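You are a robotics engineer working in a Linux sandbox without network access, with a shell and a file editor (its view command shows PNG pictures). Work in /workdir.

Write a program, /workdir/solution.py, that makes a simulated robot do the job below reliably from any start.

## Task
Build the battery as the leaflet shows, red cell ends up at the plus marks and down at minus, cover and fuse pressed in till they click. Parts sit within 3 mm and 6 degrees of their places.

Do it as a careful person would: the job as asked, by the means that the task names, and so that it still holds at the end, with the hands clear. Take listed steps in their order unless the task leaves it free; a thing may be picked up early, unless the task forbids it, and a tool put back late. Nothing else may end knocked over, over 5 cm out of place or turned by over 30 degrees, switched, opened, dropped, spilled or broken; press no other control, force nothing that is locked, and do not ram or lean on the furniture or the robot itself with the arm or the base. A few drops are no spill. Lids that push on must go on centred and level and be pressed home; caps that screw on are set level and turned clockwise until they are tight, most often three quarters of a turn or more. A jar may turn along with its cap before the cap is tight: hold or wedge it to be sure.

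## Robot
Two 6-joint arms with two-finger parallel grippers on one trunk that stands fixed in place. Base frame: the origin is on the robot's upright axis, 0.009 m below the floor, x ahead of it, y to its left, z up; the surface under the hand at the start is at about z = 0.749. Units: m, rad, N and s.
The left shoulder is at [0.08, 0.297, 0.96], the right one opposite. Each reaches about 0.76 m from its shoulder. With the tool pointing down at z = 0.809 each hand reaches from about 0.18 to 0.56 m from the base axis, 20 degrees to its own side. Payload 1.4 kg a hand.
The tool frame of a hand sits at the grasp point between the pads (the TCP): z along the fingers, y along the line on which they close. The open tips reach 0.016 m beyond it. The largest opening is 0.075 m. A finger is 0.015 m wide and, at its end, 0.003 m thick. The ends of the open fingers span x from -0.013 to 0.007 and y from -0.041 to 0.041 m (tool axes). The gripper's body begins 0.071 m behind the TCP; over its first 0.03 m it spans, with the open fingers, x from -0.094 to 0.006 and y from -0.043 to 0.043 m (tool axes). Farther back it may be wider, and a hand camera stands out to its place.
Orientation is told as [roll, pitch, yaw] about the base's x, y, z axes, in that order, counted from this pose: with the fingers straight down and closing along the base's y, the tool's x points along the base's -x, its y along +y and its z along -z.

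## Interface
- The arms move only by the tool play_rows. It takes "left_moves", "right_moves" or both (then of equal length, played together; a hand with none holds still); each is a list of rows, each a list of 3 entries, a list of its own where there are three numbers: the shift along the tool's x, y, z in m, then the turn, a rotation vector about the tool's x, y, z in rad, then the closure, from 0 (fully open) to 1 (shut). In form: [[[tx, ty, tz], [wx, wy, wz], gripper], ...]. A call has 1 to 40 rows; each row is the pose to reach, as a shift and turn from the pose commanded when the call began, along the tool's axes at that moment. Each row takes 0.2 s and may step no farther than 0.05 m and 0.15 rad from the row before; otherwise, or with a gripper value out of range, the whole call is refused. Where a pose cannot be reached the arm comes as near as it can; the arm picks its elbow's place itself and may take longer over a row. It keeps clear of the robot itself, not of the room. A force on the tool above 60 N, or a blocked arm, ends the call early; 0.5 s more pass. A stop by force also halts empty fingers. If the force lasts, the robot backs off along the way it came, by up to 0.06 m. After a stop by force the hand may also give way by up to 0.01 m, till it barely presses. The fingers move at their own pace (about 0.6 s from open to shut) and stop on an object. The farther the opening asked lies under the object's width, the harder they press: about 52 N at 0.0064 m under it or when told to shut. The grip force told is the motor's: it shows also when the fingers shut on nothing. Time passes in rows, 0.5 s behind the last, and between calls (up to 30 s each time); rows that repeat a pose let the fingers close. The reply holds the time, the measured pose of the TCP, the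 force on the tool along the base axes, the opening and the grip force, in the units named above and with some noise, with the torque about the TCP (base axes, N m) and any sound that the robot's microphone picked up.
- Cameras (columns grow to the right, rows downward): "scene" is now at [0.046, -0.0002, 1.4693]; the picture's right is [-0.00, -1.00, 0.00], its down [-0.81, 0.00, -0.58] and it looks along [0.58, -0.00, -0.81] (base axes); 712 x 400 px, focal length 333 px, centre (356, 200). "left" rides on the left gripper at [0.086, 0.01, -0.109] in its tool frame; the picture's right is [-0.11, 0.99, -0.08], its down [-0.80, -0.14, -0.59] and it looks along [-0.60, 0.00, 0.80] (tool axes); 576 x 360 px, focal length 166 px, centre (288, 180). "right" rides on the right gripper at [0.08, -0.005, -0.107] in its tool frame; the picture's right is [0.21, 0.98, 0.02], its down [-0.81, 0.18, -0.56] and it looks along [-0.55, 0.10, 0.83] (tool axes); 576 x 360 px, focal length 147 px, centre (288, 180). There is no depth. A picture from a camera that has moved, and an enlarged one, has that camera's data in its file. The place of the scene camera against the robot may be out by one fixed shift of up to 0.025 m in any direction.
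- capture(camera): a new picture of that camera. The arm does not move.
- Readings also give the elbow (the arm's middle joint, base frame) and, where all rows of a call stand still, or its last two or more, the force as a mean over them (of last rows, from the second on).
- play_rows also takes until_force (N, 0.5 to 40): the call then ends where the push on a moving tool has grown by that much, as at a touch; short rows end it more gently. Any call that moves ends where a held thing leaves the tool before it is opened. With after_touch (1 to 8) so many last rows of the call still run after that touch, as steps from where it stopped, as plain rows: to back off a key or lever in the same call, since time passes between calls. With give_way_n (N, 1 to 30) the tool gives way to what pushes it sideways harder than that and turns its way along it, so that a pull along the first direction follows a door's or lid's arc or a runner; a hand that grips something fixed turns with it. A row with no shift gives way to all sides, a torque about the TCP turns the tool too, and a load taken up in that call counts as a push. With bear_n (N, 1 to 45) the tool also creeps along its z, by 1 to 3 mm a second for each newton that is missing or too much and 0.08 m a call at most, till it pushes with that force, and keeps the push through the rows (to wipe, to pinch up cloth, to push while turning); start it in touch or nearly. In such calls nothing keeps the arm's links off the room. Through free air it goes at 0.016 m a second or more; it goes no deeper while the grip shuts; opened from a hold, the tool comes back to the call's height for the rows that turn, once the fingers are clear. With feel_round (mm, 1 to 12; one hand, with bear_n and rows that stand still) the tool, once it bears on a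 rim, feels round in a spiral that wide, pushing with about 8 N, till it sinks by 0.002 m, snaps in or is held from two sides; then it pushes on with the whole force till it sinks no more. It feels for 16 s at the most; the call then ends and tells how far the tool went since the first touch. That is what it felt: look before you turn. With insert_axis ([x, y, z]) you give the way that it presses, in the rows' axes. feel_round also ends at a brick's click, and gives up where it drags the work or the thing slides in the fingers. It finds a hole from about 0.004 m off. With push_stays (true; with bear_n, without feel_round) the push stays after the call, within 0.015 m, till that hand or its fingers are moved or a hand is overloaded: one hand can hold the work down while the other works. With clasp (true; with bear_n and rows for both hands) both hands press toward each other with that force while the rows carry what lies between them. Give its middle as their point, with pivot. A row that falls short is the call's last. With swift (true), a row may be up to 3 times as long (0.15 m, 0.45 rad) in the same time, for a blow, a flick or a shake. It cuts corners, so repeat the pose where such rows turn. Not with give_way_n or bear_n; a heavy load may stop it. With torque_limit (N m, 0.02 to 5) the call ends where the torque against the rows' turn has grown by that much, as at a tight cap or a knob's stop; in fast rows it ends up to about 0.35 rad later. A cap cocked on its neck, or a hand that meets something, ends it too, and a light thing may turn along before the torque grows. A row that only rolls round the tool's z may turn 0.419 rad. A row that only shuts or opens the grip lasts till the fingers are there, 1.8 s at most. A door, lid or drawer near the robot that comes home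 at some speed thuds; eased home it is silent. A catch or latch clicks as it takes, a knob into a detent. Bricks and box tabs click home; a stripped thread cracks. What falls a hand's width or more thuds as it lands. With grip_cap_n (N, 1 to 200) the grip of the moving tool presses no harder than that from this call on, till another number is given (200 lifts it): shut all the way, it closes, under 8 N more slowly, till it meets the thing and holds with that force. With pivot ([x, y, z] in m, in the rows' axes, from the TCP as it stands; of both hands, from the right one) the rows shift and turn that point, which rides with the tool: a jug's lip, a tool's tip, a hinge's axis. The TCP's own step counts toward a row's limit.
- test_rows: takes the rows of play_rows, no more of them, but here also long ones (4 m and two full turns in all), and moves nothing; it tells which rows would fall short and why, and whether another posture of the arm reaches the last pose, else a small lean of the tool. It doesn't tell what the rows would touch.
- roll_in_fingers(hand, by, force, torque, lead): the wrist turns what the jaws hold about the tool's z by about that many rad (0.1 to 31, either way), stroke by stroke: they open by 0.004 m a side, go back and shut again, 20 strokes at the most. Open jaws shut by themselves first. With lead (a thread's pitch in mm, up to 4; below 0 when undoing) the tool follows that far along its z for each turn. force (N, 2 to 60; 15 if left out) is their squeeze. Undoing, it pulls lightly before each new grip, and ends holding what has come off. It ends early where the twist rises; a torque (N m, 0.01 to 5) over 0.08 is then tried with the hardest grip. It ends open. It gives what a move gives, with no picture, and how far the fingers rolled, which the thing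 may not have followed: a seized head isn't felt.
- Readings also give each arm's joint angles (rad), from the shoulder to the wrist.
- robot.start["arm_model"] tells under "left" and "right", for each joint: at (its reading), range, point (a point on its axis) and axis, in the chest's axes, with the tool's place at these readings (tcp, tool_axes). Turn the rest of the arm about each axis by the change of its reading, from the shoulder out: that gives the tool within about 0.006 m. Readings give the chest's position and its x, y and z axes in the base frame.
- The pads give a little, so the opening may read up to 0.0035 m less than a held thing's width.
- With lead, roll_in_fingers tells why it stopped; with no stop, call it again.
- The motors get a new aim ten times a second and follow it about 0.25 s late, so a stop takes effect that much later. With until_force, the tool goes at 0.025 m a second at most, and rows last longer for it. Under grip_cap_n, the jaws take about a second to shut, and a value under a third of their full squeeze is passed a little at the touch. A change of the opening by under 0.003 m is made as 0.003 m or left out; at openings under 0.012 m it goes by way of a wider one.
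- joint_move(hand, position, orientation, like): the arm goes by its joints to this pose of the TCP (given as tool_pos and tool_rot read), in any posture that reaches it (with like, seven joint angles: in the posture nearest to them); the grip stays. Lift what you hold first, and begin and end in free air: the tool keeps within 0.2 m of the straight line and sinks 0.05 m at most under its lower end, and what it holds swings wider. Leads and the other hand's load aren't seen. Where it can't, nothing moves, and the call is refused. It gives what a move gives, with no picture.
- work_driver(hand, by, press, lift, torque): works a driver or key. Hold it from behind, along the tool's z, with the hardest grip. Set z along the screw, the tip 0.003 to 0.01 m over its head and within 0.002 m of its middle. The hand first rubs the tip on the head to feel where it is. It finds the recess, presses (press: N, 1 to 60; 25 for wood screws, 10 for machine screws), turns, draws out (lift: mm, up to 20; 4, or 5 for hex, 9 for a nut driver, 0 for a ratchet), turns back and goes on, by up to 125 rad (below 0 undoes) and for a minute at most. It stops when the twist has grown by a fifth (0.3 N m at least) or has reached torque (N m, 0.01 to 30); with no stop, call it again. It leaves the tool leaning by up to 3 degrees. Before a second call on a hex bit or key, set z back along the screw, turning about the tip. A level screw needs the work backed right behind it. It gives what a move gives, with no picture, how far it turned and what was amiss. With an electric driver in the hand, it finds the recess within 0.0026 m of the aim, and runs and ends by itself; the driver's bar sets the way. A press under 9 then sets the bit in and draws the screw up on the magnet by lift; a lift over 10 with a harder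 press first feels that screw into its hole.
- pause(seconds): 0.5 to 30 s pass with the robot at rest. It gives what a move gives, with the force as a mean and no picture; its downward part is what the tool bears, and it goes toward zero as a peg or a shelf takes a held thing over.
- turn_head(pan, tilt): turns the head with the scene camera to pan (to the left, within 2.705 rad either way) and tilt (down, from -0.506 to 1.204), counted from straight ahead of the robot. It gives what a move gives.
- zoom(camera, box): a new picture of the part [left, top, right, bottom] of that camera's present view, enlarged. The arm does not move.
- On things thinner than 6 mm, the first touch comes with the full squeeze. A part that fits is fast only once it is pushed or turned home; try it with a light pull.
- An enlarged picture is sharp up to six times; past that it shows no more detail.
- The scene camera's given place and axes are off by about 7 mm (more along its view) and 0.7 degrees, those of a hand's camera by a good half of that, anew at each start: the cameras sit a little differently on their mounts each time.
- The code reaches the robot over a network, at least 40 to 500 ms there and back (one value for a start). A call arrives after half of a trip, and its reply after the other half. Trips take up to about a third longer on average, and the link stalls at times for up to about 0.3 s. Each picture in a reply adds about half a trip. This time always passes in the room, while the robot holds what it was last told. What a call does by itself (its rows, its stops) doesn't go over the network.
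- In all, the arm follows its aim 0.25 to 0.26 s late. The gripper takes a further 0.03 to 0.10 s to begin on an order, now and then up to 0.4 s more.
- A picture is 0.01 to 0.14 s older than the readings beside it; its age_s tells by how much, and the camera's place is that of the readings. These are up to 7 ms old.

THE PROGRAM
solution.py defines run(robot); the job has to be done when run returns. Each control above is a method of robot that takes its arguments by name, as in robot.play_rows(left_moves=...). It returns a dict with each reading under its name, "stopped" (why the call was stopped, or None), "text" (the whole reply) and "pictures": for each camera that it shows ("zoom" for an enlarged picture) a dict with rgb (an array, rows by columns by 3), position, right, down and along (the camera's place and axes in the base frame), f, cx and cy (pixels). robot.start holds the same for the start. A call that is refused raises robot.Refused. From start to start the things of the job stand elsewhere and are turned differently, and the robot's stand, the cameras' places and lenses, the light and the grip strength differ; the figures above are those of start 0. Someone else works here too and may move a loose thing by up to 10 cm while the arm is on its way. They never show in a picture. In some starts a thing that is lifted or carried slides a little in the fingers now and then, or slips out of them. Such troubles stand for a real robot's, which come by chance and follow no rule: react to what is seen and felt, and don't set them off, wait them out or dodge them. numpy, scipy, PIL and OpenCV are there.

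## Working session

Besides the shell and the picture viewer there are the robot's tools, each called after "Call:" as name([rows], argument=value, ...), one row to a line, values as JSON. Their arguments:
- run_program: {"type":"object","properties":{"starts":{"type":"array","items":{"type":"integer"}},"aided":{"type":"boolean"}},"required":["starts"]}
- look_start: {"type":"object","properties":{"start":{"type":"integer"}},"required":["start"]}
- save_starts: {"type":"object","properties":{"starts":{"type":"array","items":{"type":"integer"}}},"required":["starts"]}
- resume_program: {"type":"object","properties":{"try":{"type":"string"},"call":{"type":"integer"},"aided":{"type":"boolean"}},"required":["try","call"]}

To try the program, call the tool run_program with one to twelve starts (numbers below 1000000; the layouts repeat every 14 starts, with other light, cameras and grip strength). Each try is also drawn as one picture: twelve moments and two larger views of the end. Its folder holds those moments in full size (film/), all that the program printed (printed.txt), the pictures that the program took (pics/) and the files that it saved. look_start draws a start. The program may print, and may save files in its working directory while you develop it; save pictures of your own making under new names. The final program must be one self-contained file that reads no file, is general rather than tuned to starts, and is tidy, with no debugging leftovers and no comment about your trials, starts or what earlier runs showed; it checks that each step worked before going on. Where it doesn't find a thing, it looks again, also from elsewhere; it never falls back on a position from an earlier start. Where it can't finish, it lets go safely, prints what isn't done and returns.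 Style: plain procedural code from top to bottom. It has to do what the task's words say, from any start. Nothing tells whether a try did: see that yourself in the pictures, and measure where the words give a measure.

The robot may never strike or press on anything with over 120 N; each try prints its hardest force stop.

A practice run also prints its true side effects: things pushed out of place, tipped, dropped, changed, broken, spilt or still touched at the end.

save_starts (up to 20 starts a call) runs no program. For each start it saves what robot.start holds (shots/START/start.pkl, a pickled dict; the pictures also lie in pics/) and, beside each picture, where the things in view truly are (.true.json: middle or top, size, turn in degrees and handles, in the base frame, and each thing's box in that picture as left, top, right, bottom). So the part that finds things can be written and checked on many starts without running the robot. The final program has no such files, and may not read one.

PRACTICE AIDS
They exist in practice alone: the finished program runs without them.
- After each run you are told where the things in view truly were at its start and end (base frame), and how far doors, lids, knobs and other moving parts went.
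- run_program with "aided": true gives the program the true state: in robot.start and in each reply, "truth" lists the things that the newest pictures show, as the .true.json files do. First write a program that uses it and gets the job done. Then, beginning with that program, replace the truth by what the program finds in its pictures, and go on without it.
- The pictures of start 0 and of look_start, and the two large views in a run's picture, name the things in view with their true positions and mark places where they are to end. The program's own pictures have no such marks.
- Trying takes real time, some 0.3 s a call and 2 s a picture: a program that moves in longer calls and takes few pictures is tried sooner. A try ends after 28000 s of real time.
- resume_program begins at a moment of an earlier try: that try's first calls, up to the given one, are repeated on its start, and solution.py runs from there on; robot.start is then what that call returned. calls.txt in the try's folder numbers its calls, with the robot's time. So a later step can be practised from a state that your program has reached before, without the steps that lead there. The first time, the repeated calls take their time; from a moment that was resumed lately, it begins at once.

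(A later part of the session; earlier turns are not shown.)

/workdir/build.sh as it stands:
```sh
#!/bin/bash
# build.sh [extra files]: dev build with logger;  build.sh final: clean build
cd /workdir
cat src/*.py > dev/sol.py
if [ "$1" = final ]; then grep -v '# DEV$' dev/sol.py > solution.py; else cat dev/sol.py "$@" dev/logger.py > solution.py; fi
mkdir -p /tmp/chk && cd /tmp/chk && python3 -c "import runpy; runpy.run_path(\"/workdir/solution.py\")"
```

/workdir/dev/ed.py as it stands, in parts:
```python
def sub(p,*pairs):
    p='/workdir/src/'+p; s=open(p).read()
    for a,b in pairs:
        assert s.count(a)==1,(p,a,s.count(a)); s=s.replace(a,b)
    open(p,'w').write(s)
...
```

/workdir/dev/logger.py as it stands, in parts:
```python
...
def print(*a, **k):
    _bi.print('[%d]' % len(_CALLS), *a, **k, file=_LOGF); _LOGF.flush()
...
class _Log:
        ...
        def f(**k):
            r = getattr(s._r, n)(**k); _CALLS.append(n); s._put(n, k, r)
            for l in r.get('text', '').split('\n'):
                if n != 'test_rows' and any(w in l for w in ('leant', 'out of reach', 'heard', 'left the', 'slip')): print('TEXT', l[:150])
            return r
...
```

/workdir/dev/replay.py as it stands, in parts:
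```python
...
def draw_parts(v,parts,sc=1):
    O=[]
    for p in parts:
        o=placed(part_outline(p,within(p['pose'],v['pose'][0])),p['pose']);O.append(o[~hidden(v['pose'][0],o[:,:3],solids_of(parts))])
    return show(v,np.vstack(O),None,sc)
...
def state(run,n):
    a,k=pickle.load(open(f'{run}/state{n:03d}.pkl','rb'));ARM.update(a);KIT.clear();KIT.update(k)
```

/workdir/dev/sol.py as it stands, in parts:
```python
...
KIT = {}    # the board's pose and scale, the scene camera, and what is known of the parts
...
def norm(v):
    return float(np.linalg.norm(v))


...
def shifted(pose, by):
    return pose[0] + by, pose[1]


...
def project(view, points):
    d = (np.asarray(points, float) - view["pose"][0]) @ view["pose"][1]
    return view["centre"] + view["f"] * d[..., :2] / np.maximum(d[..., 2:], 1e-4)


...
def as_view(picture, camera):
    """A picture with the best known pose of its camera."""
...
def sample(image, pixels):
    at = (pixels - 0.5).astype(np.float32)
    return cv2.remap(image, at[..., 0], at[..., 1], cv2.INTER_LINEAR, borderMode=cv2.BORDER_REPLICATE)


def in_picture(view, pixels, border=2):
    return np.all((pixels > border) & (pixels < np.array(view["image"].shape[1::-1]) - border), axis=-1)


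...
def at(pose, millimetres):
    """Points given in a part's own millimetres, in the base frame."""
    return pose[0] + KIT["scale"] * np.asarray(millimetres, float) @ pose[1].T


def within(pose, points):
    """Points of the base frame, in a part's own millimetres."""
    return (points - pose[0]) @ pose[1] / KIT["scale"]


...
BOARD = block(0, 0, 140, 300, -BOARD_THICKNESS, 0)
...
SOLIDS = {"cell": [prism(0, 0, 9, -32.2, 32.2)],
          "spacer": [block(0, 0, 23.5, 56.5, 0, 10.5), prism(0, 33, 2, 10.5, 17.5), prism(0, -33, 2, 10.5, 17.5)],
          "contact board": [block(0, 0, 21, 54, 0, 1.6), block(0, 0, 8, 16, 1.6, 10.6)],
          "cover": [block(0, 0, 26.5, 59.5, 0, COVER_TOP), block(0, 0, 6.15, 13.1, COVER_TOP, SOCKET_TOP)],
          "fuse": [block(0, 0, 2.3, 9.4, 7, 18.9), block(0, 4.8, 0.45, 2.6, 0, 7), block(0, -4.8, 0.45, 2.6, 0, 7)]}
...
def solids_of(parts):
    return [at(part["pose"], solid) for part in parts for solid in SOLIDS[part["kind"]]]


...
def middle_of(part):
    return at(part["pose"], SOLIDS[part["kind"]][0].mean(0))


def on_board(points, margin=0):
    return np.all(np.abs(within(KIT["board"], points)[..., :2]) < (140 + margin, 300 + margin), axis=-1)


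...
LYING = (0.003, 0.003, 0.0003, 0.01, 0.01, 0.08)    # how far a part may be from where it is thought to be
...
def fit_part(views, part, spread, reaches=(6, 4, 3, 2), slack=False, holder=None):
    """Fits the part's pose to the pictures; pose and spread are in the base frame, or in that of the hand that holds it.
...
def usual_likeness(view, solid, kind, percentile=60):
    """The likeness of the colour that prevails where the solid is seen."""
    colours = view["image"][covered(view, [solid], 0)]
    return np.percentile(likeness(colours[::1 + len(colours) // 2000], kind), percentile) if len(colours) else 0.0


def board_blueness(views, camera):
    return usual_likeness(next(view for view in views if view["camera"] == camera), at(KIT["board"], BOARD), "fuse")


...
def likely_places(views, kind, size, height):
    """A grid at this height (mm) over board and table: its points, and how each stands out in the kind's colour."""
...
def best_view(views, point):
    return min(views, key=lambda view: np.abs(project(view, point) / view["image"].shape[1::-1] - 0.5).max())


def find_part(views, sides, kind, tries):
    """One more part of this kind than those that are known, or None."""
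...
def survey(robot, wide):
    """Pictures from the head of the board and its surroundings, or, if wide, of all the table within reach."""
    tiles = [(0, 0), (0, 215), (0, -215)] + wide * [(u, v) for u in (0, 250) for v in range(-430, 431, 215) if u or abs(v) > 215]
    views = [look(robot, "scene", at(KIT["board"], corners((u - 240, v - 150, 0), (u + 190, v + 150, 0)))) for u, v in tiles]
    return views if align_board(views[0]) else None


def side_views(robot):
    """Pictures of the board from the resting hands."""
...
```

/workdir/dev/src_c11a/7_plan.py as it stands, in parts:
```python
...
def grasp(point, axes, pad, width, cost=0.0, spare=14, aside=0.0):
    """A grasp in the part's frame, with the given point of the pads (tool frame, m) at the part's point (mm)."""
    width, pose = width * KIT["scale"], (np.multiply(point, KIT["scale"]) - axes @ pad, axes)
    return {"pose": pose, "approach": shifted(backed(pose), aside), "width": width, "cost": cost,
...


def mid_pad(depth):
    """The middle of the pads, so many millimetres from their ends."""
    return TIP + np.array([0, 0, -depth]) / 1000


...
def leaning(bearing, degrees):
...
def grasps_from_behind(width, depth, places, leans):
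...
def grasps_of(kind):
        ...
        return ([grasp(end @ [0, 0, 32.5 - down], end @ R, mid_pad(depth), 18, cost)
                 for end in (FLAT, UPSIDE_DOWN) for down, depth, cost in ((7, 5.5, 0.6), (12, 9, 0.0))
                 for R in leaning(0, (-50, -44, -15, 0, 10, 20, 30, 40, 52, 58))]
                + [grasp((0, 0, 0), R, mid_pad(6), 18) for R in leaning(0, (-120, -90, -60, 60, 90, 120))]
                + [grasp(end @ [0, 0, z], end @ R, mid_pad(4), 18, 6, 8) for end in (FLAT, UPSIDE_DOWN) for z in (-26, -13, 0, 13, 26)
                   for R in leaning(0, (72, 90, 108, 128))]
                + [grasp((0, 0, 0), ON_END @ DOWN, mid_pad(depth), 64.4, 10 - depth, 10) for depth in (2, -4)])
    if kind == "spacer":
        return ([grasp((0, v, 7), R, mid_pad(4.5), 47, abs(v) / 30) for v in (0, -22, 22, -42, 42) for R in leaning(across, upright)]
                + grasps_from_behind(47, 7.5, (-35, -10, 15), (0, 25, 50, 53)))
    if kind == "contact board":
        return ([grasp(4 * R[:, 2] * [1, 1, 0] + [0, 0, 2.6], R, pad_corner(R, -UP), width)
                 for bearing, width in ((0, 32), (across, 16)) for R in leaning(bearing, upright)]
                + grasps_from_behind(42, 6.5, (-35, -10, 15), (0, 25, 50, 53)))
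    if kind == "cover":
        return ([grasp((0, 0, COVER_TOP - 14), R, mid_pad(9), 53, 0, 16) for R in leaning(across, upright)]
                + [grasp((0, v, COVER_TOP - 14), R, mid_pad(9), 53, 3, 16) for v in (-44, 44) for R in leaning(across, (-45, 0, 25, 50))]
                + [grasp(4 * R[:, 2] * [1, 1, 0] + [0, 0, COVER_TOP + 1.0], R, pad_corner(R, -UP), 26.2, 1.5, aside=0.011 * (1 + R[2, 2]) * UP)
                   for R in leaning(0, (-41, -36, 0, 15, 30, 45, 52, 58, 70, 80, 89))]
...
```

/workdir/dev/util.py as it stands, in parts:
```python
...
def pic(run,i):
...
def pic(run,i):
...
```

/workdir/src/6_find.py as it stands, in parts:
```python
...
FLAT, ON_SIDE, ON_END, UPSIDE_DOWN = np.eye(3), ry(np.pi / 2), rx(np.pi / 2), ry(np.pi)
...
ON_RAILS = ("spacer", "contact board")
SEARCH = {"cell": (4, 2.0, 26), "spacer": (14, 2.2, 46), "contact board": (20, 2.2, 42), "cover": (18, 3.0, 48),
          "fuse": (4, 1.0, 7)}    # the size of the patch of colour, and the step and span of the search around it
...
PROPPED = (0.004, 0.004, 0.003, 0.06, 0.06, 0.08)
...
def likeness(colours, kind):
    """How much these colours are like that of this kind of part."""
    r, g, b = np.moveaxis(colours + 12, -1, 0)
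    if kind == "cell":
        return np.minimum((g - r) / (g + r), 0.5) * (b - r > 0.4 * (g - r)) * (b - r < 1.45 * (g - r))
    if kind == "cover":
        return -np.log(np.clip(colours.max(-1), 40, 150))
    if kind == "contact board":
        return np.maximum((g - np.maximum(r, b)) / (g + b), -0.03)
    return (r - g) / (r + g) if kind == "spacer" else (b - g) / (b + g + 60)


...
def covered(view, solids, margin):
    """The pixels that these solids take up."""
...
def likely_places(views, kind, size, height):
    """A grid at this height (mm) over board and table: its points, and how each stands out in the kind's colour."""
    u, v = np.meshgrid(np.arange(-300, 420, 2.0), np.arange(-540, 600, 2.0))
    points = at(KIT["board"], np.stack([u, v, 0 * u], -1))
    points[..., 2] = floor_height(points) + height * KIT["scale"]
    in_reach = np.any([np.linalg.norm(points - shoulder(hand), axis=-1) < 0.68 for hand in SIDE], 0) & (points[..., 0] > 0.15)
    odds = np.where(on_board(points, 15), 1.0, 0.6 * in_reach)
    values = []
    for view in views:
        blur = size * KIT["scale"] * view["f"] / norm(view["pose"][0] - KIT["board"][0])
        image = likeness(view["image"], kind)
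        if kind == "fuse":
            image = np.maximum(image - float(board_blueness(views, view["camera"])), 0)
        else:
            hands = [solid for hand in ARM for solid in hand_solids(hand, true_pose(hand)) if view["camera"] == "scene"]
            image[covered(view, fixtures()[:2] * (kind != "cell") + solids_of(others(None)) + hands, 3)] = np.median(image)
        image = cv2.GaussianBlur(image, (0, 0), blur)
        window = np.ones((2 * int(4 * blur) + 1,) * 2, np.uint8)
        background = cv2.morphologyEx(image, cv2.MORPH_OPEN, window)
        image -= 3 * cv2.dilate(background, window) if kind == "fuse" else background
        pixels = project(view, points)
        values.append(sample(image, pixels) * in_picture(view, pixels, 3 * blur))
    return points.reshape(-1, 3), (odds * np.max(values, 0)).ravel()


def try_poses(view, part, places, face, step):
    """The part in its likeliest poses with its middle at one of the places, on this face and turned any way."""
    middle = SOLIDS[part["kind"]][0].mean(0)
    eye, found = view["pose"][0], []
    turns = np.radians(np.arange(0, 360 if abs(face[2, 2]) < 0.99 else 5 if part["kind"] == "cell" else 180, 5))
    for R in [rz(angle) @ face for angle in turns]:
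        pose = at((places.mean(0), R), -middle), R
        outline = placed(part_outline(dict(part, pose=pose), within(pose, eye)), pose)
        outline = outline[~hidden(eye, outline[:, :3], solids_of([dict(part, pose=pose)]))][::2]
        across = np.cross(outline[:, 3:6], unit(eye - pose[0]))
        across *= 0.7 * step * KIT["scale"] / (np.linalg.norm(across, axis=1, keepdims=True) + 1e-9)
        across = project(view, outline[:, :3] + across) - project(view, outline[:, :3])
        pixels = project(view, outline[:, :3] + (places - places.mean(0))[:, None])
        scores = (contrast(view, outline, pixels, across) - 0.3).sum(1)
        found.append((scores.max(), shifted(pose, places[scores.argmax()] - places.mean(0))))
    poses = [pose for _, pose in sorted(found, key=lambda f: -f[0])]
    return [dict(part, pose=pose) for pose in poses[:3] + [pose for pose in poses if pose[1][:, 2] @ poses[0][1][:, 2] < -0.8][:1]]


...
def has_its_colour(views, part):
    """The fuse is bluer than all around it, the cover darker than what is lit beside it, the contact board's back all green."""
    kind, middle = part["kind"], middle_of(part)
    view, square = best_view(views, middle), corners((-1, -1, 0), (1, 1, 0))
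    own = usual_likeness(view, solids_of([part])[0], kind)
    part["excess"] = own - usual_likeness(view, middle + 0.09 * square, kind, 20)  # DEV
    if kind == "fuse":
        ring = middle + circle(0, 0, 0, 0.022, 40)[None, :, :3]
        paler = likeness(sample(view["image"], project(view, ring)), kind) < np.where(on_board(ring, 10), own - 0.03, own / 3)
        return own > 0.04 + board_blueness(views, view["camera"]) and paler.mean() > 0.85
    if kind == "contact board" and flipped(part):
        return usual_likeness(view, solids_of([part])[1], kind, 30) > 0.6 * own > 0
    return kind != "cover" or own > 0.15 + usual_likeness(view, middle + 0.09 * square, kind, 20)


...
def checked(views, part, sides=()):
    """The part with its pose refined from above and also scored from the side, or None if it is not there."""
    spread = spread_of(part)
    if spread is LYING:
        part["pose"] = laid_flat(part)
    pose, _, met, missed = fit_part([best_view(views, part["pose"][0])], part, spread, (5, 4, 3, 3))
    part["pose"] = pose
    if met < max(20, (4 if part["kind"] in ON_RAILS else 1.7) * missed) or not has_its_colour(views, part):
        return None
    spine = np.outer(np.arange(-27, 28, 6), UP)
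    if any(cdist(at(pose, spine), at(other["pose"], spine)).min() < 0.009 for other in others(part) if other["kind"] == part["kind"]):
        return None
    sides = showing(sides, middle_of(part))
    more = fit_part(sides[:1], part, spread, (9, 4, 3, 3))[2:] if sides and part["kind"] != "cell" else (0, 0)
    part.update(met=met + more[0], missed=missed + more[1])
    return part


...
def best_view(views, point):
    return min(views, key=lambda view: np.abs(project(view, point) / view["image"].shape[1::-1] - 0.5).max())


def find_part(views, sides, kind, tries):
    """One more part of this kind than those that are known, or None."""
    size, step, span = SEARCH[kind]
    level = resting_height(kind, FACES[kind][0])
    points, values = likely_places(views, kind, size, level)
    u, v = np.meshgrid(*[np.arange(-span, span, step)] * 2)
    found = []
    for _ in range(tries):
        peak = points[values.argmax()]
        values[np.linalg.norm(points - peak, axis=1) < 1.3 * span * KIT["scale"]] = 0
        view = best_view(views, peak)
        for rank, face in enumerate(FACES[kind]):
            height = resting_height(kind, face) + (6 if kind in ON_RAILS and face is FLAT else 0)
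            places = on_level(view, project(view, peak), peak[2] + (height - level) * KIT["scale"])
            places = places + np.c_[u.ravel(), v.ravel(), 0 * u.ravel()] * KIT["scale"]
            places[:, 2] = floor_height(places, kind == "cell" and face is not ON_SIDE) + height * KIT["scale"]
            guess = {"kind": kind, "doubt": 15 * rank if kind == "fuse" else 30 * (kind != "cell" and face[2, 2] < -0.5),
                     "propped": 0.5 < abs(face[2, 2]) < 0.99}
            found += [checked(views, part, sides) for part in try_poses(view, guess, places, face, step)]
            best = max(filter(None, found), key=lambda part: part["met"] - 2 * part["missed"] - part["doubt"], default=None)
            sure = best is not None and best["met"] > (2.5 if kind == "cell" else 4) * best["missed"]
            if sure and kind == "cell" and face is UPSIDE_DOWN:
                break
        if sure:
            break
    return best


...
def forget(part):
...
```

View /workdir/a.png

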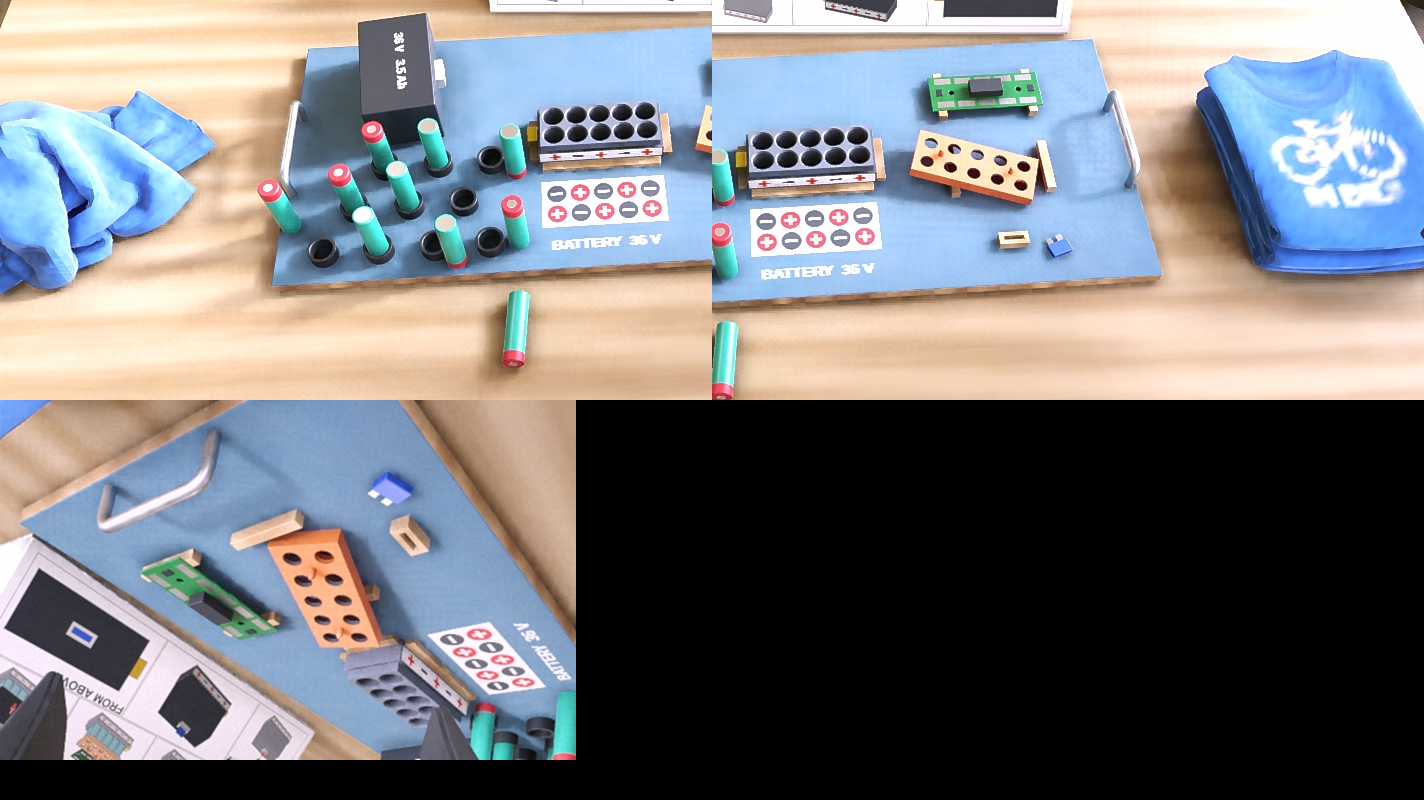

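```bash
cd /workdir/dev && cat > t_a.py <<'E'
from replay import *
d='/workdir/runs/'+sys.argv[1];n=int(sys.argv[2])
state(d,n);KIT['loose']=[q for q in KIT['loose'] if q['kind']!='fuse']
it=iter(range(n+1,n+6))
sol.look=lambda r,c,p: as_view(pic(d,next(it)),c)
V=survey(None,False);S=side_views(None)
ck=sol.checked
def chk(views,part,sides=()):
    r=ck(views,part,sides); m=middle_of(part); v=best_view(views,m)
    w=within(KIT['board'],m)
    if abs(w[1])<300 and norm(w[:2]-[float(a) for a in sys.argv[3:5]])<15 or r: print(w.round(),part['pose'][1][:,2].round(1),fit_part([v],part,LYING,(3,3))[2:],round(usual_likeness(v,solids_of([part])[0],'fuse'),3),round(board_blueness(views,v['camera']),3),bool(r))
    return r
sol.checked=chk
for VV,SS in ((V,S),(S,V)):
    pts,val=likely_places(VV,'fuse',4,2.3)
    for _ in range(12):
        p=pts[val.argmax()];print(within(KIT['board'],p)[:2].round(),round(val.max(),3),end=' ');val[np.linalg.norm(pts-p,axis=1)<.0095]=0
    print()
    find_part(VV,SS,'fuse',12)
E
python3 t_a.py 045_start167 43 -108 -215 | cut -c1-250 | head -40
```

```text
[-16. 512.] 0.094 [-24. 506.] 0.091 [-32. 500.] 0.088 [-14. 444.] 0.087 [-28. 438.] 0.086 [-42. 500.] 0.086 [ -8. 518.] 0.085 [-38. 438.] 0.085 [ 32. 546.] 0.085 [-52. 498.] 0.082 [ 24. 540.] 0.078 [ -6. 450.] 0.077 
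[ 32. 546. -10.] [-0.7  0.7  0. ] (np.int64(48), np.int64(24)) 0.248 0.08 True
[ 34. 548.  -6.] [-0. -0. -1.] (np.int64(55), np.int64(19)) 0.252 0.08 True
[ 28. 543.   1.] [0. 0. 1.] (np.int64(50), np.int64(12)) 0.251 0.08 True
[ 27. 542.   1.] [0. 0. 1.] (np.int64(49), np.int64(13)) 0.252 0.08 True
[ 28. 542.   1.] [0. 0. 1.] (np.int64(49), np.int64(13)) 0.252 0.08 True
[ 31. 545. -10.] [-0.7  0.7  0. ] (np.int64(46), np.int64(28)) 0.25 0.08 True
[ 31. 545. -10.] [-0.7  0.7  0. ] (np.int64(53), np.int64(27)) 0.25 0.08 True
[ 33. 547. -10.] [ 0.7 -0.7  0. ] (np.int64(54), np.int64(26)) 0.249 0.08 True
[ 33. 547. -10.] [ 0.7 -0.7  0. ] (np.int64(54), np.int64(26)) 0.249 0.08 True
[-112. -218.] 0.134 [-114. -208.] 0.103 [-102. -220.] 0.076 [-104. -210.] 0.045 [-44. 180.] 0.038 [-128.   68.] 0.036 [-54. 288.] 0.036 [-136.  138.] 0.035 [-126.   78.] 0.031 [-138.  148.] 0.031 [-46. 282.] 0.031 [-38. 172.] 0.031 
[-108. -214.    2.] [-1.  -0.3  0. ] (np.int64(66), np.int64(0)) 0.209 0.082 True
[-108. -214.    2.] [-1.  -0.3  0. ] (np.int64(66), np.int64(0)) 0.206 0.082 True
[-108. -214.    2.] [-1.  -0.3  0. ] (np.int64(66), np.int64(0)) 0.203 0.082 True
[-108. -214.    2.] [1.  0.3 0. ] (np.int64(38), np.int64(35)) 0.203 0.082 False
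[-111. -215.    6.] [-0.  0. -1.] (np.int64(38), np.int64(34)) 0.174 0.082 False
[-111. -215.    6.] [-0.  0. -1.] (np.int64(38), np.int64(34)) 0.174 0.082 False
[-110. -220.    6.] [ 0.  0. -1.] (np.int64(36), np.int64(37)) 0.175 0.082 False
[-117. -222.   13.] [-0. -0.  1.] (np.int64(40), np.int64(26)) 0.173 0.082 False
[-117. -222.   13.] [-0. -0.  1.] (np.int64(40), np.int64(26)) 0.173 0.082 False
[-117. -222.   13.] [-0. -0.  1.] (np.int64(40), np.int64(26)) 0.173 0.082 True
[-111. -218.    9.] [-0.5  0.9 -0. ] (np.int64(33), np.int64(40)) 0.169 0.082 False
[-110. -218.    9.] [-0.4  0.9 -0. ] (np.int64(28), np.int64(46)) 0.169 0.082 False
[-111. -218.    9.] [-0.6  0.8 -0. ] (np.int64(22), np.int64(51)) 0.169 0.082 False
[-112. -221.    9.] [ 1.  -0.2  0. ] (np.int64(27), np.int64(47)) 0.17 0.082 False
```

```bash
cd /workdir/dev && cat > x.py <<'E'
from ed import *
sub('6_find.py',
("""        image = cv2.GaussianBlur(image, (0, 0), blur)
        window = np.ones((2 * int(4 * blur) + 1,) * 2, np.uint8)
        background = cv2.morphologyEx(image, cv2.MORPH_OPEN, window)
        image -= 3 * cv2.dilate(background, window) if kind == "fuse" else background
""","""        image = cv2.GaussianBlur(image, (0, 0), blur)
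        background = cv2.morphologyEx(image, cv2.MORPH_OPEN, np.ones((2 * int(4 * blur) + 1,) * 2, np.uint8))
        if kind == "fuse":    # large blue things lie on the table
            background += 5 * cv2.GaussianBlur(image * ~covered(view, [at(KIT["board"], BOARD)], 0), (0, 0), 6 * blur)
        image -= background
"""),
("""        paler = likeness(sample(view["image"], project(view, ring)), kind) < np.where(on_board(ring, 10), own - 0.03, own / 3)
        return own > 0.04 + board_blueness(views, view["camera"]) and paler.mean() > 0.85
""","""        paler = likeness(sample(view["image"], project(view, ring)), kind) < np.where(on_board(ring, 10), own - 0.03, own / 4)
        return own > 0.04 + board_blueness(views, view["camera"]) and np.mean(paler & in_picture(view, project(view, ring))) > 0.85
"""))
E
python3 x.py; ../build.sh; time timeout 570 python3 t_fuse.py | cut -c1-170
```

```text
041_start141 | 43 | [-132. -143.    2.] | [-132. -143.    2.] [-0.9  0.4  0. ] 125/12 1s | [-104.  226.   13.] [ 0. -0.  1.] 47/21 17s
045_start155 | 43 | [-132. -143.    2.] | [-132. -143.    2.] [-0.9  0.4  0. ] 120/17 1s | [-45. 162.   9.] [-0.8  0.5 -0. ] 29/29 18s
045_start163 | 43 | [-106. -246.    2.] | [-106. -246.    2.] [ 0.6  0.8 -0. ] 144/10 1s | [41. 60.  2.] [ 0.9  0.5 -0. ] 27/44 17s
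048_start169 | 43 | [-132. -143.    2.] | [-132. -143.    2.] [-0.9  0.4  0. ] 111/26 1s | [-51. 161.  13.] [-0. -0.  1.] 25/25 16s
048_start172 | 43 | [-141. -168.   -6.] | [-152. -166.   -6.] [-0. -0. -1.] 146/0 2s | none 17s
real	9m30.023s
user	0m0.500s
sys	0m0.059s
```

```bash
cd /workdir/dev && cat > x.py <<'E'
from ed import *
sub('6_find.py',
("""    pose, _, met, missed = fit_part([best_view(views, part["pose"][0])], part, spread, (5, 4, 3, 3))
    part["pose"] = pose
""","""    view = best_view(views, part["pose"][0])
    pose, _, met, missed = fit_part([view], part, spread, (5, 4, 3, 3))
    body, ray = at(pose, SOLIDS[part["kind"]][0]), view["pose"][0] - pose[0]
    sunk = (KIT["board"][0][2] - body[on_board(body), 2]).max(initial=0) * (spread is PROPPED)
    part["pose"] = pose = shifted(pose, min(sunk, 0.004) * ray / ray[2])
"""))
sub('7_plan.py',
("""for R in leaning(across, upright)]
                + grasps_from_behind(47,""","""for R in leaning(across, upright)]
                + [grasp((0, v, 8), R, mid_pad(2.5), 47, 3, 12) for v in (-15, 15) for R in leaning(across, (0, 10))]
                + grasps_from_behind(47,"""))
E
python3 x.py; ../build.sh; cd ..; ./lg.sh 048_start169 505 552 | cut -c1-150; python3 v.py 048_start169:f511 048_start169:521,522
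```

```text
[505] fit contact board s166/223 s238/314 l108/216 l329/403 r172/220 r178/251 moved [-0.5 -0.1 0.1] [-0.1 1.2 -0.4] [ 4. 5. -1. -4. 1. 1.]
[505] SEATED contact board [-0.6 -0. 0.1] [1.2 0.1]
[505] STATE 12
[508] PLAN cover left 11.1 False 0 25 0.025 [ 34. 134. 26.] [ 58. 155. 27.]
[511] fit cover s113/147 s124/188 l116/133 l12/30 moved [ 0.2 -0.1 -0.2] [-0.3 0.8 0.2] [ 7. 2. 1. 4. 12. 7.]
[514] at grasp [-1.7 0.4 -2. ]
[515] gripped 0.0 0.0249 [-0.9 0.9 -1.2]
[515] The cover was not gripped.
[519] STATE 12
[522] lost cover [ 70. 136. 26.]
[524] found cover [-276. -501. 15.] [ 1. -0.01 0. ] 42 16 1.15
[524] PLAN cover right 5.9 True 0 21 0.025 [-311. -497. 14.] [ 0. 0. 18.]
[527] fit cover s0/0 s0/0 r40/197 r0/0 moved [ 0.6 -0.1 0. ] [0.4 0.3 0. ] [ -0. 10. 20. 13. -17. -2.]
[527] fit cover r40/197 r0/0 moved [ 0.6 -0.1 0. ] [0.4 0.3 0. ] [ -0. 10. 20. 13. -17. -2.]
[527] The cover is not where it was.
[531] fit contact board s165/221 s239/314 l95/214 l323/394 r177/224 r196/271 moved [-0.5 -0.1 0. ] [-0.1 1.2 -0.4] [ 0. 4. -2. -4. 3. 4.]
[531] SEATED contact board [-0.5 -0. 0. ] [1.2 0.1]
[531] STATE 12
[536] found cover [-40. -1. 42.] [-0.05 -0.41 -0.91] 136 92 0.4
[551] found cover [ 61. 135. 26.] [ 1. 0.06 -0.01] 201 22 0.63
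[551] PLAN cover left 11.9 False 0 25 0.025 [ 27. 136. 26.] [ 58. 155. 27.]
```

View /workdir/a.png

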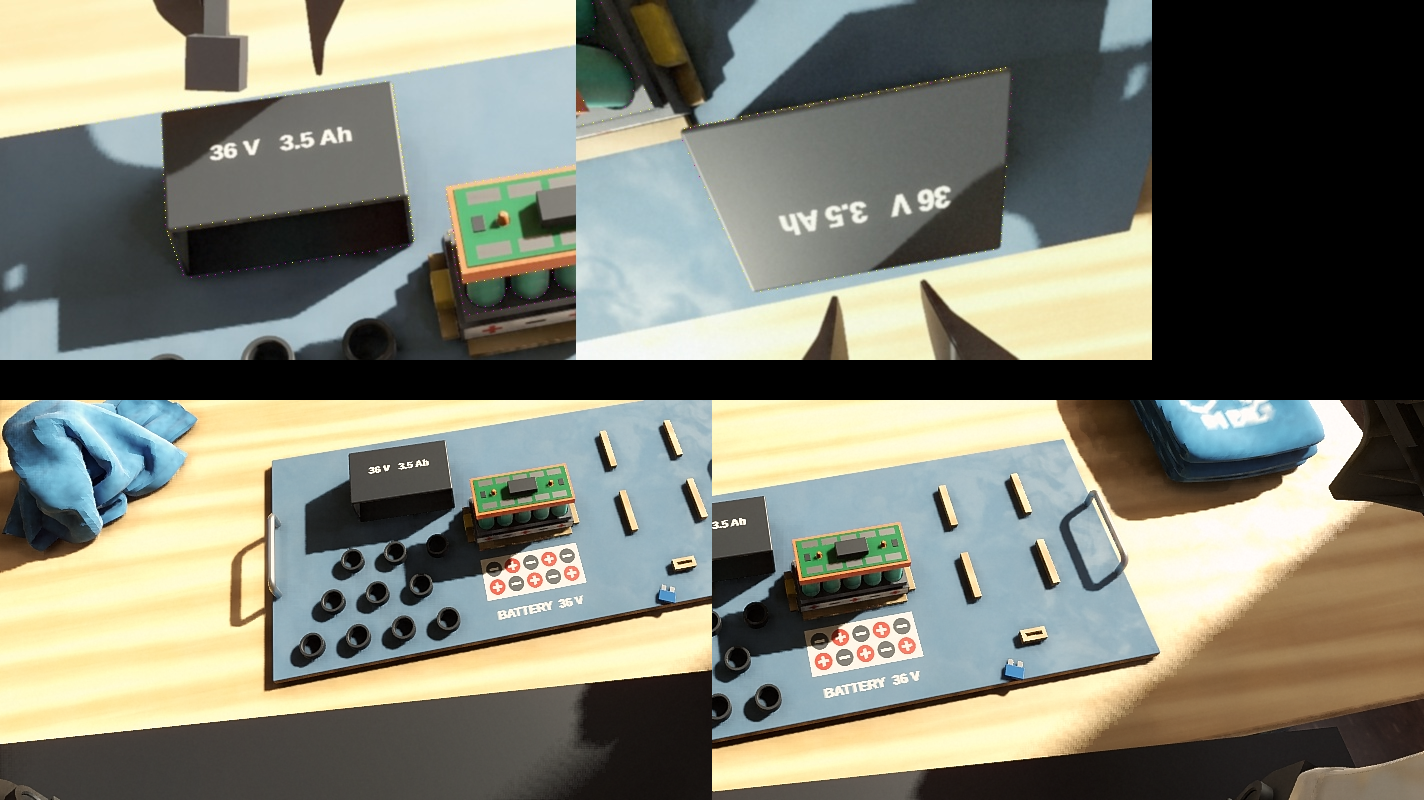

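```bash
cd /workdir/dev && cat > t_a.py <<'E'
from replay import *
d='/workdir/runs/'+sys.argv[1];n=int(sys.argv[2])
state(d,n);KIT['loose']=[q for q in KIT['loose'] if q['kind']!='cover']
it=iter(range(n+1,n+6))
sol.look=lambda r,c,p: as_view(pic(d,next(it)),c)
V=survey(None,False);S=side_views(None) if len(sys.argv)<6 else []
ck=sol.checked
def chk(views,part,sides=()):
    r=ck(views,part,sides); m=middle_of(part); v=best_view(views,m)
    w=within(KIT['board'],m)
    if norm(w[:2]-[float(a) for a in sys.argv[3:5]])<25 or r: print(w.round(),part['pose'][1][:,2].round(1),*fit_part([v],part,LYING,(3,3))[2:],part.get('met'),part.get('missed'),part.get('excess'),bool(r))
    return r
sol.checked=chk
pts,val=likely_places(V,'cover',18,35)
for _ in range(8):
    p=pts[val.argmax()];print(within(KIT['board'],p)[:2].round(),round(val.max(),3),end=' ');val[np.linalg.norm(pts-p,axis=1)<.062]=0
print()
find_part(V,S,'cover',8)
E
python3 t_a.py 048_start169 519 61 135 | cut -c1-250 | head -30
```

```text
[-48.  96.] 0.91 [ 16. 206.] 0.901 [ 12. 140.] 0.828 [ 82. 556.] 0.65 [  88. -388.] 0.645 [-260. -450.] 0.548 [  38. -432.] 0.522 [-62.  32.] 0.503 
[-276. -501.   15.] [ 1. -0.  0.] 43 15 42 16 1.1478655 True
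[-267. -448.   31.] [-0.  0. -1.] 34 14 34 14 1.218821 True
[-264. -495.   32.] [ 0.2 -0.1 -1. ] 40 11 42 10 1.1980116 True
[-42.  -3.  43.] [-0. -0. -1.] 90 40 148 95 0.46497488 True
[-35.   1.  43.] [-0. -0. -1.] 82 48 150 94 0.68556404 True
[-36.   6.  43.] [ 0.2 -0.3 -0.9] 83 37 131 100 0.53839207 True
[-41.  -1.  45.] [-0.1 -0.4 -0.9] 78 43 135 82 0.3987007 True
```

```bash
cd /workdir/dev && cat > t_cover.py <<'E'
from replay import *
import re,time
from multiprocessing import Pool
def cases():
    for d in sorted(glob.glob('/workdir/runs/0[3-9][0-9]_start*')):
        if not os.path.exists(d+'/log.txt'): continue
        for l in open(d+'/log.txt'):
            m=re.match(r'\[(\d+)\] STATE (12|0)$',l)
            if m: yield d,int(m[1])
def one(c):
    d,n=c
    sol.print=lambda *a: None
    state(d,n)
    old=[q for q in KIT['loose'] if q['kind']=='cover']
    if not old: return -1
    it=iter(range(n+1,n+6))
    sol.look=lambda r,c,p: as_view(pic(d,next(it)),c)
    try: V=survey(None,False)
    except Exception: return -1
    if d.endswith('169') and n>510: old[0]['pose']=at(KIT['board'],(27,136,26)),KIT['board'][1]@ON_SIDE
    elif not V or not checked(V,old[0]): return -1
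    forget(old[0]); m=middle_of(old[0])
    pts,val=likely_places(V,'cover',18,35)
    span=SEARCH['cover'][2]
    for k in range(20):
        p=pts[val.argmax()];val[np.linalg.norm(pts-p,axis=1)<1.3*span*KIT['scale']]=0
        if np.abs(p-m)[:2].max()<(span-6)*KIT['scale']: break
    if k>1: print(d[-12:],n,k,flush=True)
    return k
C=list(cases())
with Pool(2) as P: R=np.array(P.map(one,C,1))
print(len(C),np.bincount(R+1))
E
time python3 t_cover.py | tail -12
cat > x.py <<'E'
from ed import *
sub('6_find.py',
("return -np.log(np.clip(colours.max(-1), 40, 150))","return -np.log(np.clip(colours.max(-1), 40, 150)) - 3 * np.minimum(abs(b - r) / (b + r), 0.17)"))
E
python3 x.py; ../build.sh; python3 t_cover.py | tail
```

```text
048_start171 499 18
048_start171 518 4
048_start172 93 19
048_start172 559 17
048_start172 581 4
048_start174 91 2
048_start174 466 3
048_start176 91 2
048_start177 536 2
048_start181 112 6
048_start181 574 4
159 [12 58 29 15  9  9  3  1  5  1  0  0  1  0  7  1  1  1  2  2  2]
048_start171 92 7
048_start171 518 11
048_start171 499 19
048_start171 539 4
048_start172 93 9
048_start172 559 8
048_start174 489 3
048_start181 574 3
048_start181 112 3
159 [12 81 37  5  9  4  1  0  1  1  1  1  3  0  0  0  0  0  0  0  3]
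real	0m25.220s
user	0m45.541s
sys	0m2.788s
```

```bash
cd /workdir/dev && grep -n "abs(b - r)" ../src/6_find.py; python3 t_cover.py | awk '$3>5'; cat > t_b.py <<'E'
from replay import *
rows=[]
for a in sys.argv[1:]:
    d,n=a.split(':');d='/workdir/runs/'+d;n=int(n)
    state(d,n);old=[q for q in KIT['loose'] if q['kind']=='cover'][0];forget(old)
    it=iter(range(n+1,n+6))
    sol.look=lambda r,c,p: as_view(pic(d,next(it)),c)
    V=survey(None,False)
    pts,val=likely_places(V,'cover',18,35)
    v=V[1];im=v['image'][:,:,::-1].astype(np.uint8).copy()
    for k in range(8):
        p=pts[val.argmax()];val[np.linalg.norm(pts-p,axis=1)<.062]=0
        cv2.putText(im,str(k),tuple(project(v,p).astype(int)),0,.6,(0,0,255),2)
    L=likeness(v['image'],'cover');L=((L-L.min())/np.ptp(L)*255).astype(np.uint8)
    rows.append(np.hstack([im,cv2.cvtColor(L,cv2.COLOR_GRAY2BGR)]))
cv2.imwrite('/workdir/a.png',cv2.resize(np.vstack(rows),None,fx=.75,fy=.75,interpolation=cv2.INTER_AREA))
E
python3 t_b.py 048_start171:499 048_start172:93
```

```text
76:        return -np.log(np.clip(colours.max(-1), 40, 150)) - 3 * np.minimum(abs(b - r) / (b + r), 0.17)
036_start139 562 11
041_start146 91 19
041_start146 525 19
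048_start169 505 10
048_start169 519 11
048_start171 92 7
048_start171 499 19
048_start171 518 11
048_start172 93 9
048_start172 559 8
159 [12 81 37  5  9  4  1  0  1  1  1  1  3  0  0  0  0  0  0  0  3]
```

View /workdir/a.png

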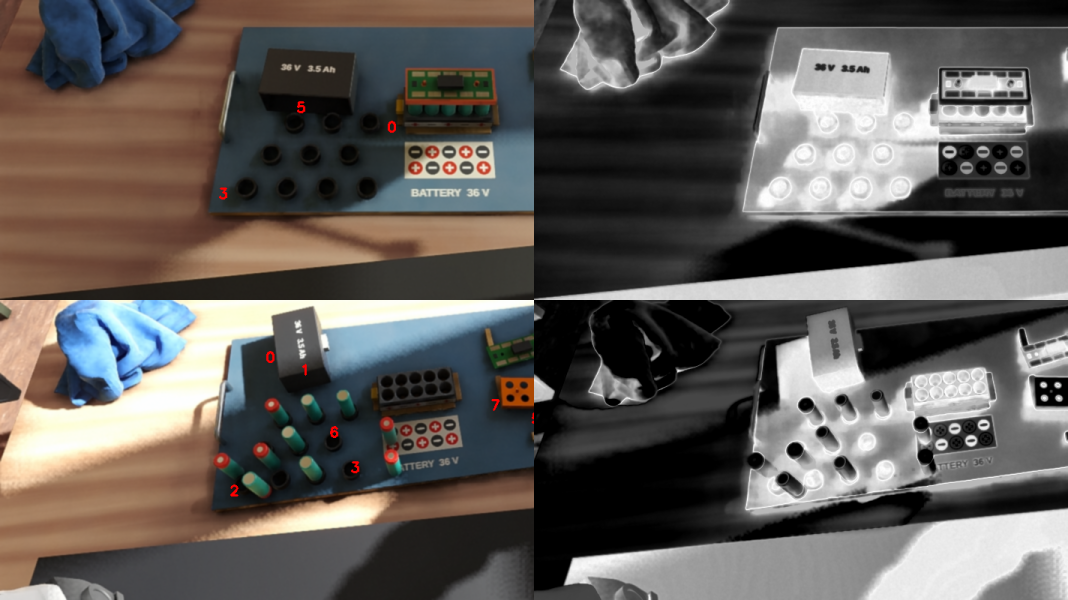

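```bash
cd /workdir/dev && cat > x.py <<'E'
from ed import *
sub('6_find.py',
("""        values[np.linalg.norm(points - peak, axis=1) < 1.3 * span * KIT["scale"]] = 0
""","""        values[np.abs(points - peak)[:, :2].max(1) < span * KIT["scale"]] = 0
"""),
('"cover": (18, 3.0, 48)','"cover": (18, 3.0, 63)'),
("""    if met < max(20, (4 if part["kind"] in ON_RAILS else 1.7) * missed) or not has_its_colour(views, part):
""","""    least = max(55 if part["kind"] == "cover" else 20, (4 if part["kind"] in ON_RAILS else 1.7) * missed)
    if met < least or not has_its_colour(views, part):
"""))
s=open('/workdir/dev/t_cover.py').read()
s=s.split("    pts,val=")[0]+'''    t=time.time();f=find_part(V,[],'cover',8)
    ok=f is not None and norm(middle_of(f)-m)<.006 and f['pose'][1][:,2]@old[0]['pose'][1][:,2]>.9
    if not ok: print(d[-12:],n,within(KIT['board'],m).round(),old[0]['pose'][1][:,2].round(1),old[0]['met'],old[0]['missed'],*((within(KIT['board'],middle_of(f)).round(),f['pose'][1][:,2].round(1),f['met'],f['missed']) if f else ()),flush=True)
    return int(ok),old[0]['met'],old[0]['excess']
C=[c for c in cases() if c[0].split('/')[-1][:3] in sys.argv[1:]]
with Pool(2) as P: R=P.map(one,C,1)
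print([(c[0][-12:],c[1]) for c,r in zip(C,R) if r==-1])
R=np.array([r for r in R if r!=-1]);print(len(C),len(R),R[:,0].sum(),np.sort(R[:,1])[:5],np.sort(R[:,2])[:5])
'''
open('/workdir/dev/t_cover.py','w').write(s)
E
python3 x.py; ../build.sh; time timeout 560 python3 t_cover.py 041 048 | cut -c1-200
```

```text
048_start169 93 [ 69. 133.  26.] [ 1.   0.1 -0. ] 129 4 [-35. 100.  45.] [ 0.3  0.2 -0.9] 83 29
048_start169 568 [ 62. 136.  26.] [1.  0.1 0. ] 201 22 [ 71. 185.  27.] [0.4 0.9 0. ] 136 16
[('041_start143', 521), ('041_start143', 546), ('041_start143', 574), ('041_start143', 599), ('041_start143', 624), ('041_start143', 649), ('041_start143', 666), ('048_start169', 531)]
65 57 55.0 [123. 123. 126. 126. 127.] [0.6278 0.6344 0.6435 0.6748 0.7251]
real	4m15.773s
user	7m59.858s
sys	0m22.920s
```

```bash
cd /workdir/dev && sed -i 's/val\[np.linalg.norm(pts-p,axis=1)<.062\]=0/val[np.abs(pts-p)[:,:2].max(1)<.061]=0/' t_a.py && python3 t_a.py 048_start169 93 69 133 x | cut -c1-250 | head -30
```

```text
[ 32. 208.] 1.165 [ 28. 134.] 0.984 [-136.  190.] 0.738 [ 82. 556.] 0.726 [-260. -406.] 0.723 [-142.  256.] 0.615 [-254. -340.] 0.554 [-70. 188.] 0.552 
[ -5. 133.  43.] [ 0. -0. -1.] 75 49 82 46 1.3006172 True
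[-35.  98.  43.] [ 0.3  0.1 -0.9] 95 38 81 31 0.9611864 True
[-35. 100.  45.] [ 0.3  0.2 -0.9] 78 35 83 29 0.9531188 True
[-121.  209.   43.] [-0. -0. -1.] 91 42 92 41 1.1962938 True
[-104.  206.   43.] [ 0.3  0.1 -0.9] 68 37 67 36 1.2093639 True
```

```bash
cd /workdir/dev && cat > t_b.py <<'E'
from replay import *
d='/workdir/runs/048_start169';n=93
state(d,n);old=[q for q in KIT['loose'] if q['kind']=='cover'][0];forget(old)
it=iter(range(n+1,n+6))
sol.look=lambda r,c,p: as_view(pic(d,next(it)),c)
V=survey(None,False)
G=[]
tp=sol.try_poses
def t(view,part,places,face,step):
    r=tp(view,part,places,face,step)
    if face is ON_SIDE: G.append((view,[dict(x) for x in r]))
    return r
sol.try_poses=t
find_part(V,[],'cover',2)
cv2.imwrite('/workdir/a.png',np.hstack([draw_parts(v,g[:1],2)[:500,400:1100] for v,g in G]))
E
python3 t_b.py
```

```text
(no output)
```

View /workdir/a.png

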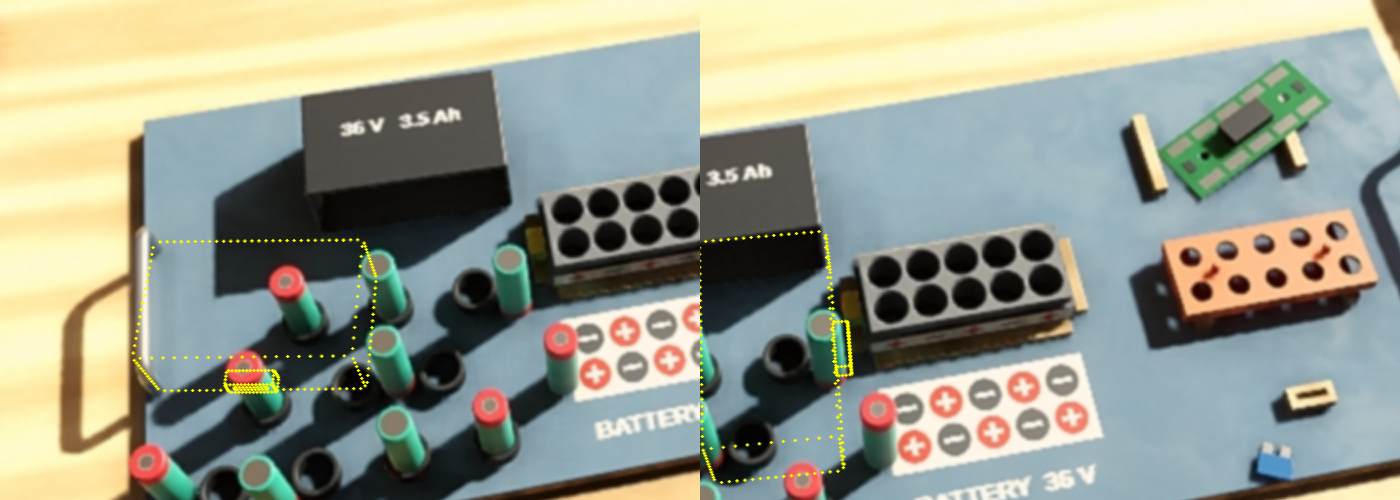

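```bash
cd /workdir/dev && cat > x.py <<'E'
from ed import *
sub('6_find.py',
("""        found.append((scores.max(), shifted(pose, places""","""        if part["kind"] == "cover":    # a crowd of cells has as many edges, but nothing dark between them
            scores += 30 * likeness(sample(view["image"], 0.7 * pixels[:, ::3] + 0.3 * pixels.mean(1, keepdims=True)), "cover").mean(1)
        found.append((scores.max(), shifted(pose, places"""),
("""np.abs(project(view, point) / view["image"].shape[1::-1] - 0.5).max())""","""np.sum((project(view, point) / view["image"].shape[1::-1] - 0.5) ** 4))"""),
("own > 0.15 + usual_likeness","own > 0.3 + usual_likeness"))
E
python3 x.py; ../build.sh; time timeout 560 python3 t_cover.py 045 048 036| cut -c1-200
```

```text
048_start169 568 [ 62. 136.  26.] [1.  0.1 0. ] 201 22 [ 71. 185.  27.] [0.4 0.9 0. ] 137 15
[('036_start135', 536), ('045_start165', 480), ('048_start169', 531)]
94 91 90.0 [115. 118. 119. 120. 120.] [0.3094 0.6278 0.6344 0.6435 0.6633]
real	6m19.088s
user	11m59.416s
sys	0m29.486s
```

```bash
cd /workdir && time timeout 560 python3 dev/t_find.py | cut -c1-200; cat dev/t_flip.py | head -30
```

```text
_start1 13s 10 sum 0.0 maxerr 2.3 minshare 77.0 0.25 spa1(100,0.45) con1(98,0.21) covL1(98,1.30) fusL0(93,0.50)
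_start0 13s 10 sum 0.0 maxerr 0.9 minshare 81.0 0.0 spa1(100,0.41) con4(98,0.26) cov1(94,1.41) fusL1(98,0.31)
_start2 12s 10 sum 0.0 maxerr 2.7 minshare 83.0 0.24 spa0(100,0.34) con2(96,0.23) cov2(96,1.23) fusL0(100,0.35)
_start3 19s 10 sum 0.0 maxerr 0.9 minshare 88.0 0.19 spa1(100,0.43) con3(92,0.17) covL1(84,1.05) fusL1(94,0.45)
_start5 12s 10 sum 0.0 maxerr 1.1 minshare 77.0 0.3 spa1(100,0.36) con2(98,0.16) cov1(99,1.20) fusL1(97,0.45)
_start7 13s 10 sum 0.0 maxerr 1.6 minshare 89.0 0.0 spa2(100,0.36) con1(97,0.17) covL0(92,0.96) fusL1(96,0.37)
_start8 13s 10 sum 0.0 maxerr 2.5 minshare 89.0 0.22 spa0(99,0.33) con2(98,0.20) covL0(96,1.50) fusL1(95,0.40)
_start9 13s 10 sum 0.0 maxerr 3.1 minshare 90.0 0.17 spa2(97,0.25) con3(96,0.18) covL1(97,0.77) fusL2(94,0.41)
start10 12s 10 sum 0.0 maxerr 1.6 minshare 93.0 -0.0 spa1(99,0.29) con2(95,0.14) cov1(99,1.41) fusL1(91,0.25)
start11 13s 10 sum 0.0 maxerr 1.2 minshare 91.0 0.28 spa1(100,0.41) con5(95,0.20) covL1(93,1.28) fusL1(93,0.49)
start12 13s 10 sum 0.0 maxerr 0.9 minshare 84.0 0.32 spa1(98,0.24) con4(97,0.14) cov1(88,1.06) fusL1(95,0.19)
start13 56s 10 sum -1.0 maxerr 1.1 minshare 93.0 0.35 spa0(98,0.42) con3(97,0.21) covL1(80,1.10) fusL2(90,0.55)
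from replay import *
import time
run,st,n,kind=sys.argv[1],int(sys.argv[2]),int(sys.argv[3]),sys.argv[4]
run='runs/'+run;state(run,st)
L=calls(run)
it=iter(range(n,n+50))
def lk(r,c,p):
    k=next(it);assert L[k][1]['camera']==c,(k,L[k][:2]);return as_view(pic(run,k),c)
sol.look=lk
t=time.time();take_stock(None);print(time.time()-t)
seat=((0,0,SEATS[kind][0]),FLAT)
for _ in range(4):
    t=time.time();m=plan_step(kind,seat)
    a=compose(m['from'],m['grasp']['pose']);b=compose(m['to'],m['grasp']['pose'])
    Ln=lambda t:int(round(np.degrees(np.arccos(-t[1][2,2]))*(1 if t[1][2,0]<=0 else -1)))
    print(round(time.time()-t),m['hand'],m['number'],round(m['cost'],1),Ln(a),Ln(b),within(KIT['board'],middle_of(dict(m['part'],pose=m['to']))).round(),m['to'][1][:,2].round(2),m['last'],motor_angles(m['hand'],b).round(2))
    m['part']['pose']=m['to']
    if m['last'] or kind!='cover' and not flipped(m['part']): break
real	2m7.238s
user	3m14.944s
sys	0m9.083s
```

```bash
cd /workdir/dev && sed -i 's/own > 0.3 + usual_likeness/own > 0.15 + usual_likeness/' ../src/6_find.py && ../build.sh && cat > t_b.py <<'E'
from replay import *
for d,n in (('045_start165',480),('036_start135',536)):
    d='/workdir/runs/'+d
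    state(d,n);old=[q for q in KIT['loose'] if q['kind']=='cover'][0]
    it=iter(range(n+1,n+6))
    sol.look=lambda r,c,p: as_view(pic(d,next(it)),c)
    V=survey(None,False)
    print(bool(checked(V,old)),old['excess'],fit_part([V[1]],old,LYING)[2:])
E
python3 t_b.py; cd ..; grep -A3 "\[536\] STATE" runs/036_start135/log.txt | cut -c1-120;  ls runs/048_start176/state4[5-9]* runs/048_start172/state6[3-6]*; python3 mres.py '048_start176:453:try_step(robot,"spacer",((0,0,61.5),FLAT))' '048_start172:664:
for _ in range(5): built("fuse") or try_step(robot,"fuse",None)'
```

```text
True 0.28287077 (np.int64(180), np.int64(63))
False 1.2250376 (np.int64(115), np.int64(67))
[536] STATE 12
[539] lost cover [-98. -92.  25.]
[541] found cover [-98. -92.  25.] [ 0.08  1.   -0.03] 252 117 1.16
[541] PLAN cover right 6.2 True 0 22 0.027 [ -96. -127.   26.] [ 0.  0. 18.]
runs/048_start172/state634.pkl
runs/048_start172/state641.pkl
runs/048_start172/state664.pkl
runs/048_start176/state453.pkl
runs/048_start176/state471.pkl
runs/048_start176/state489.pkl
048_start176 453 791.0
048_start172 664 1381.1
```

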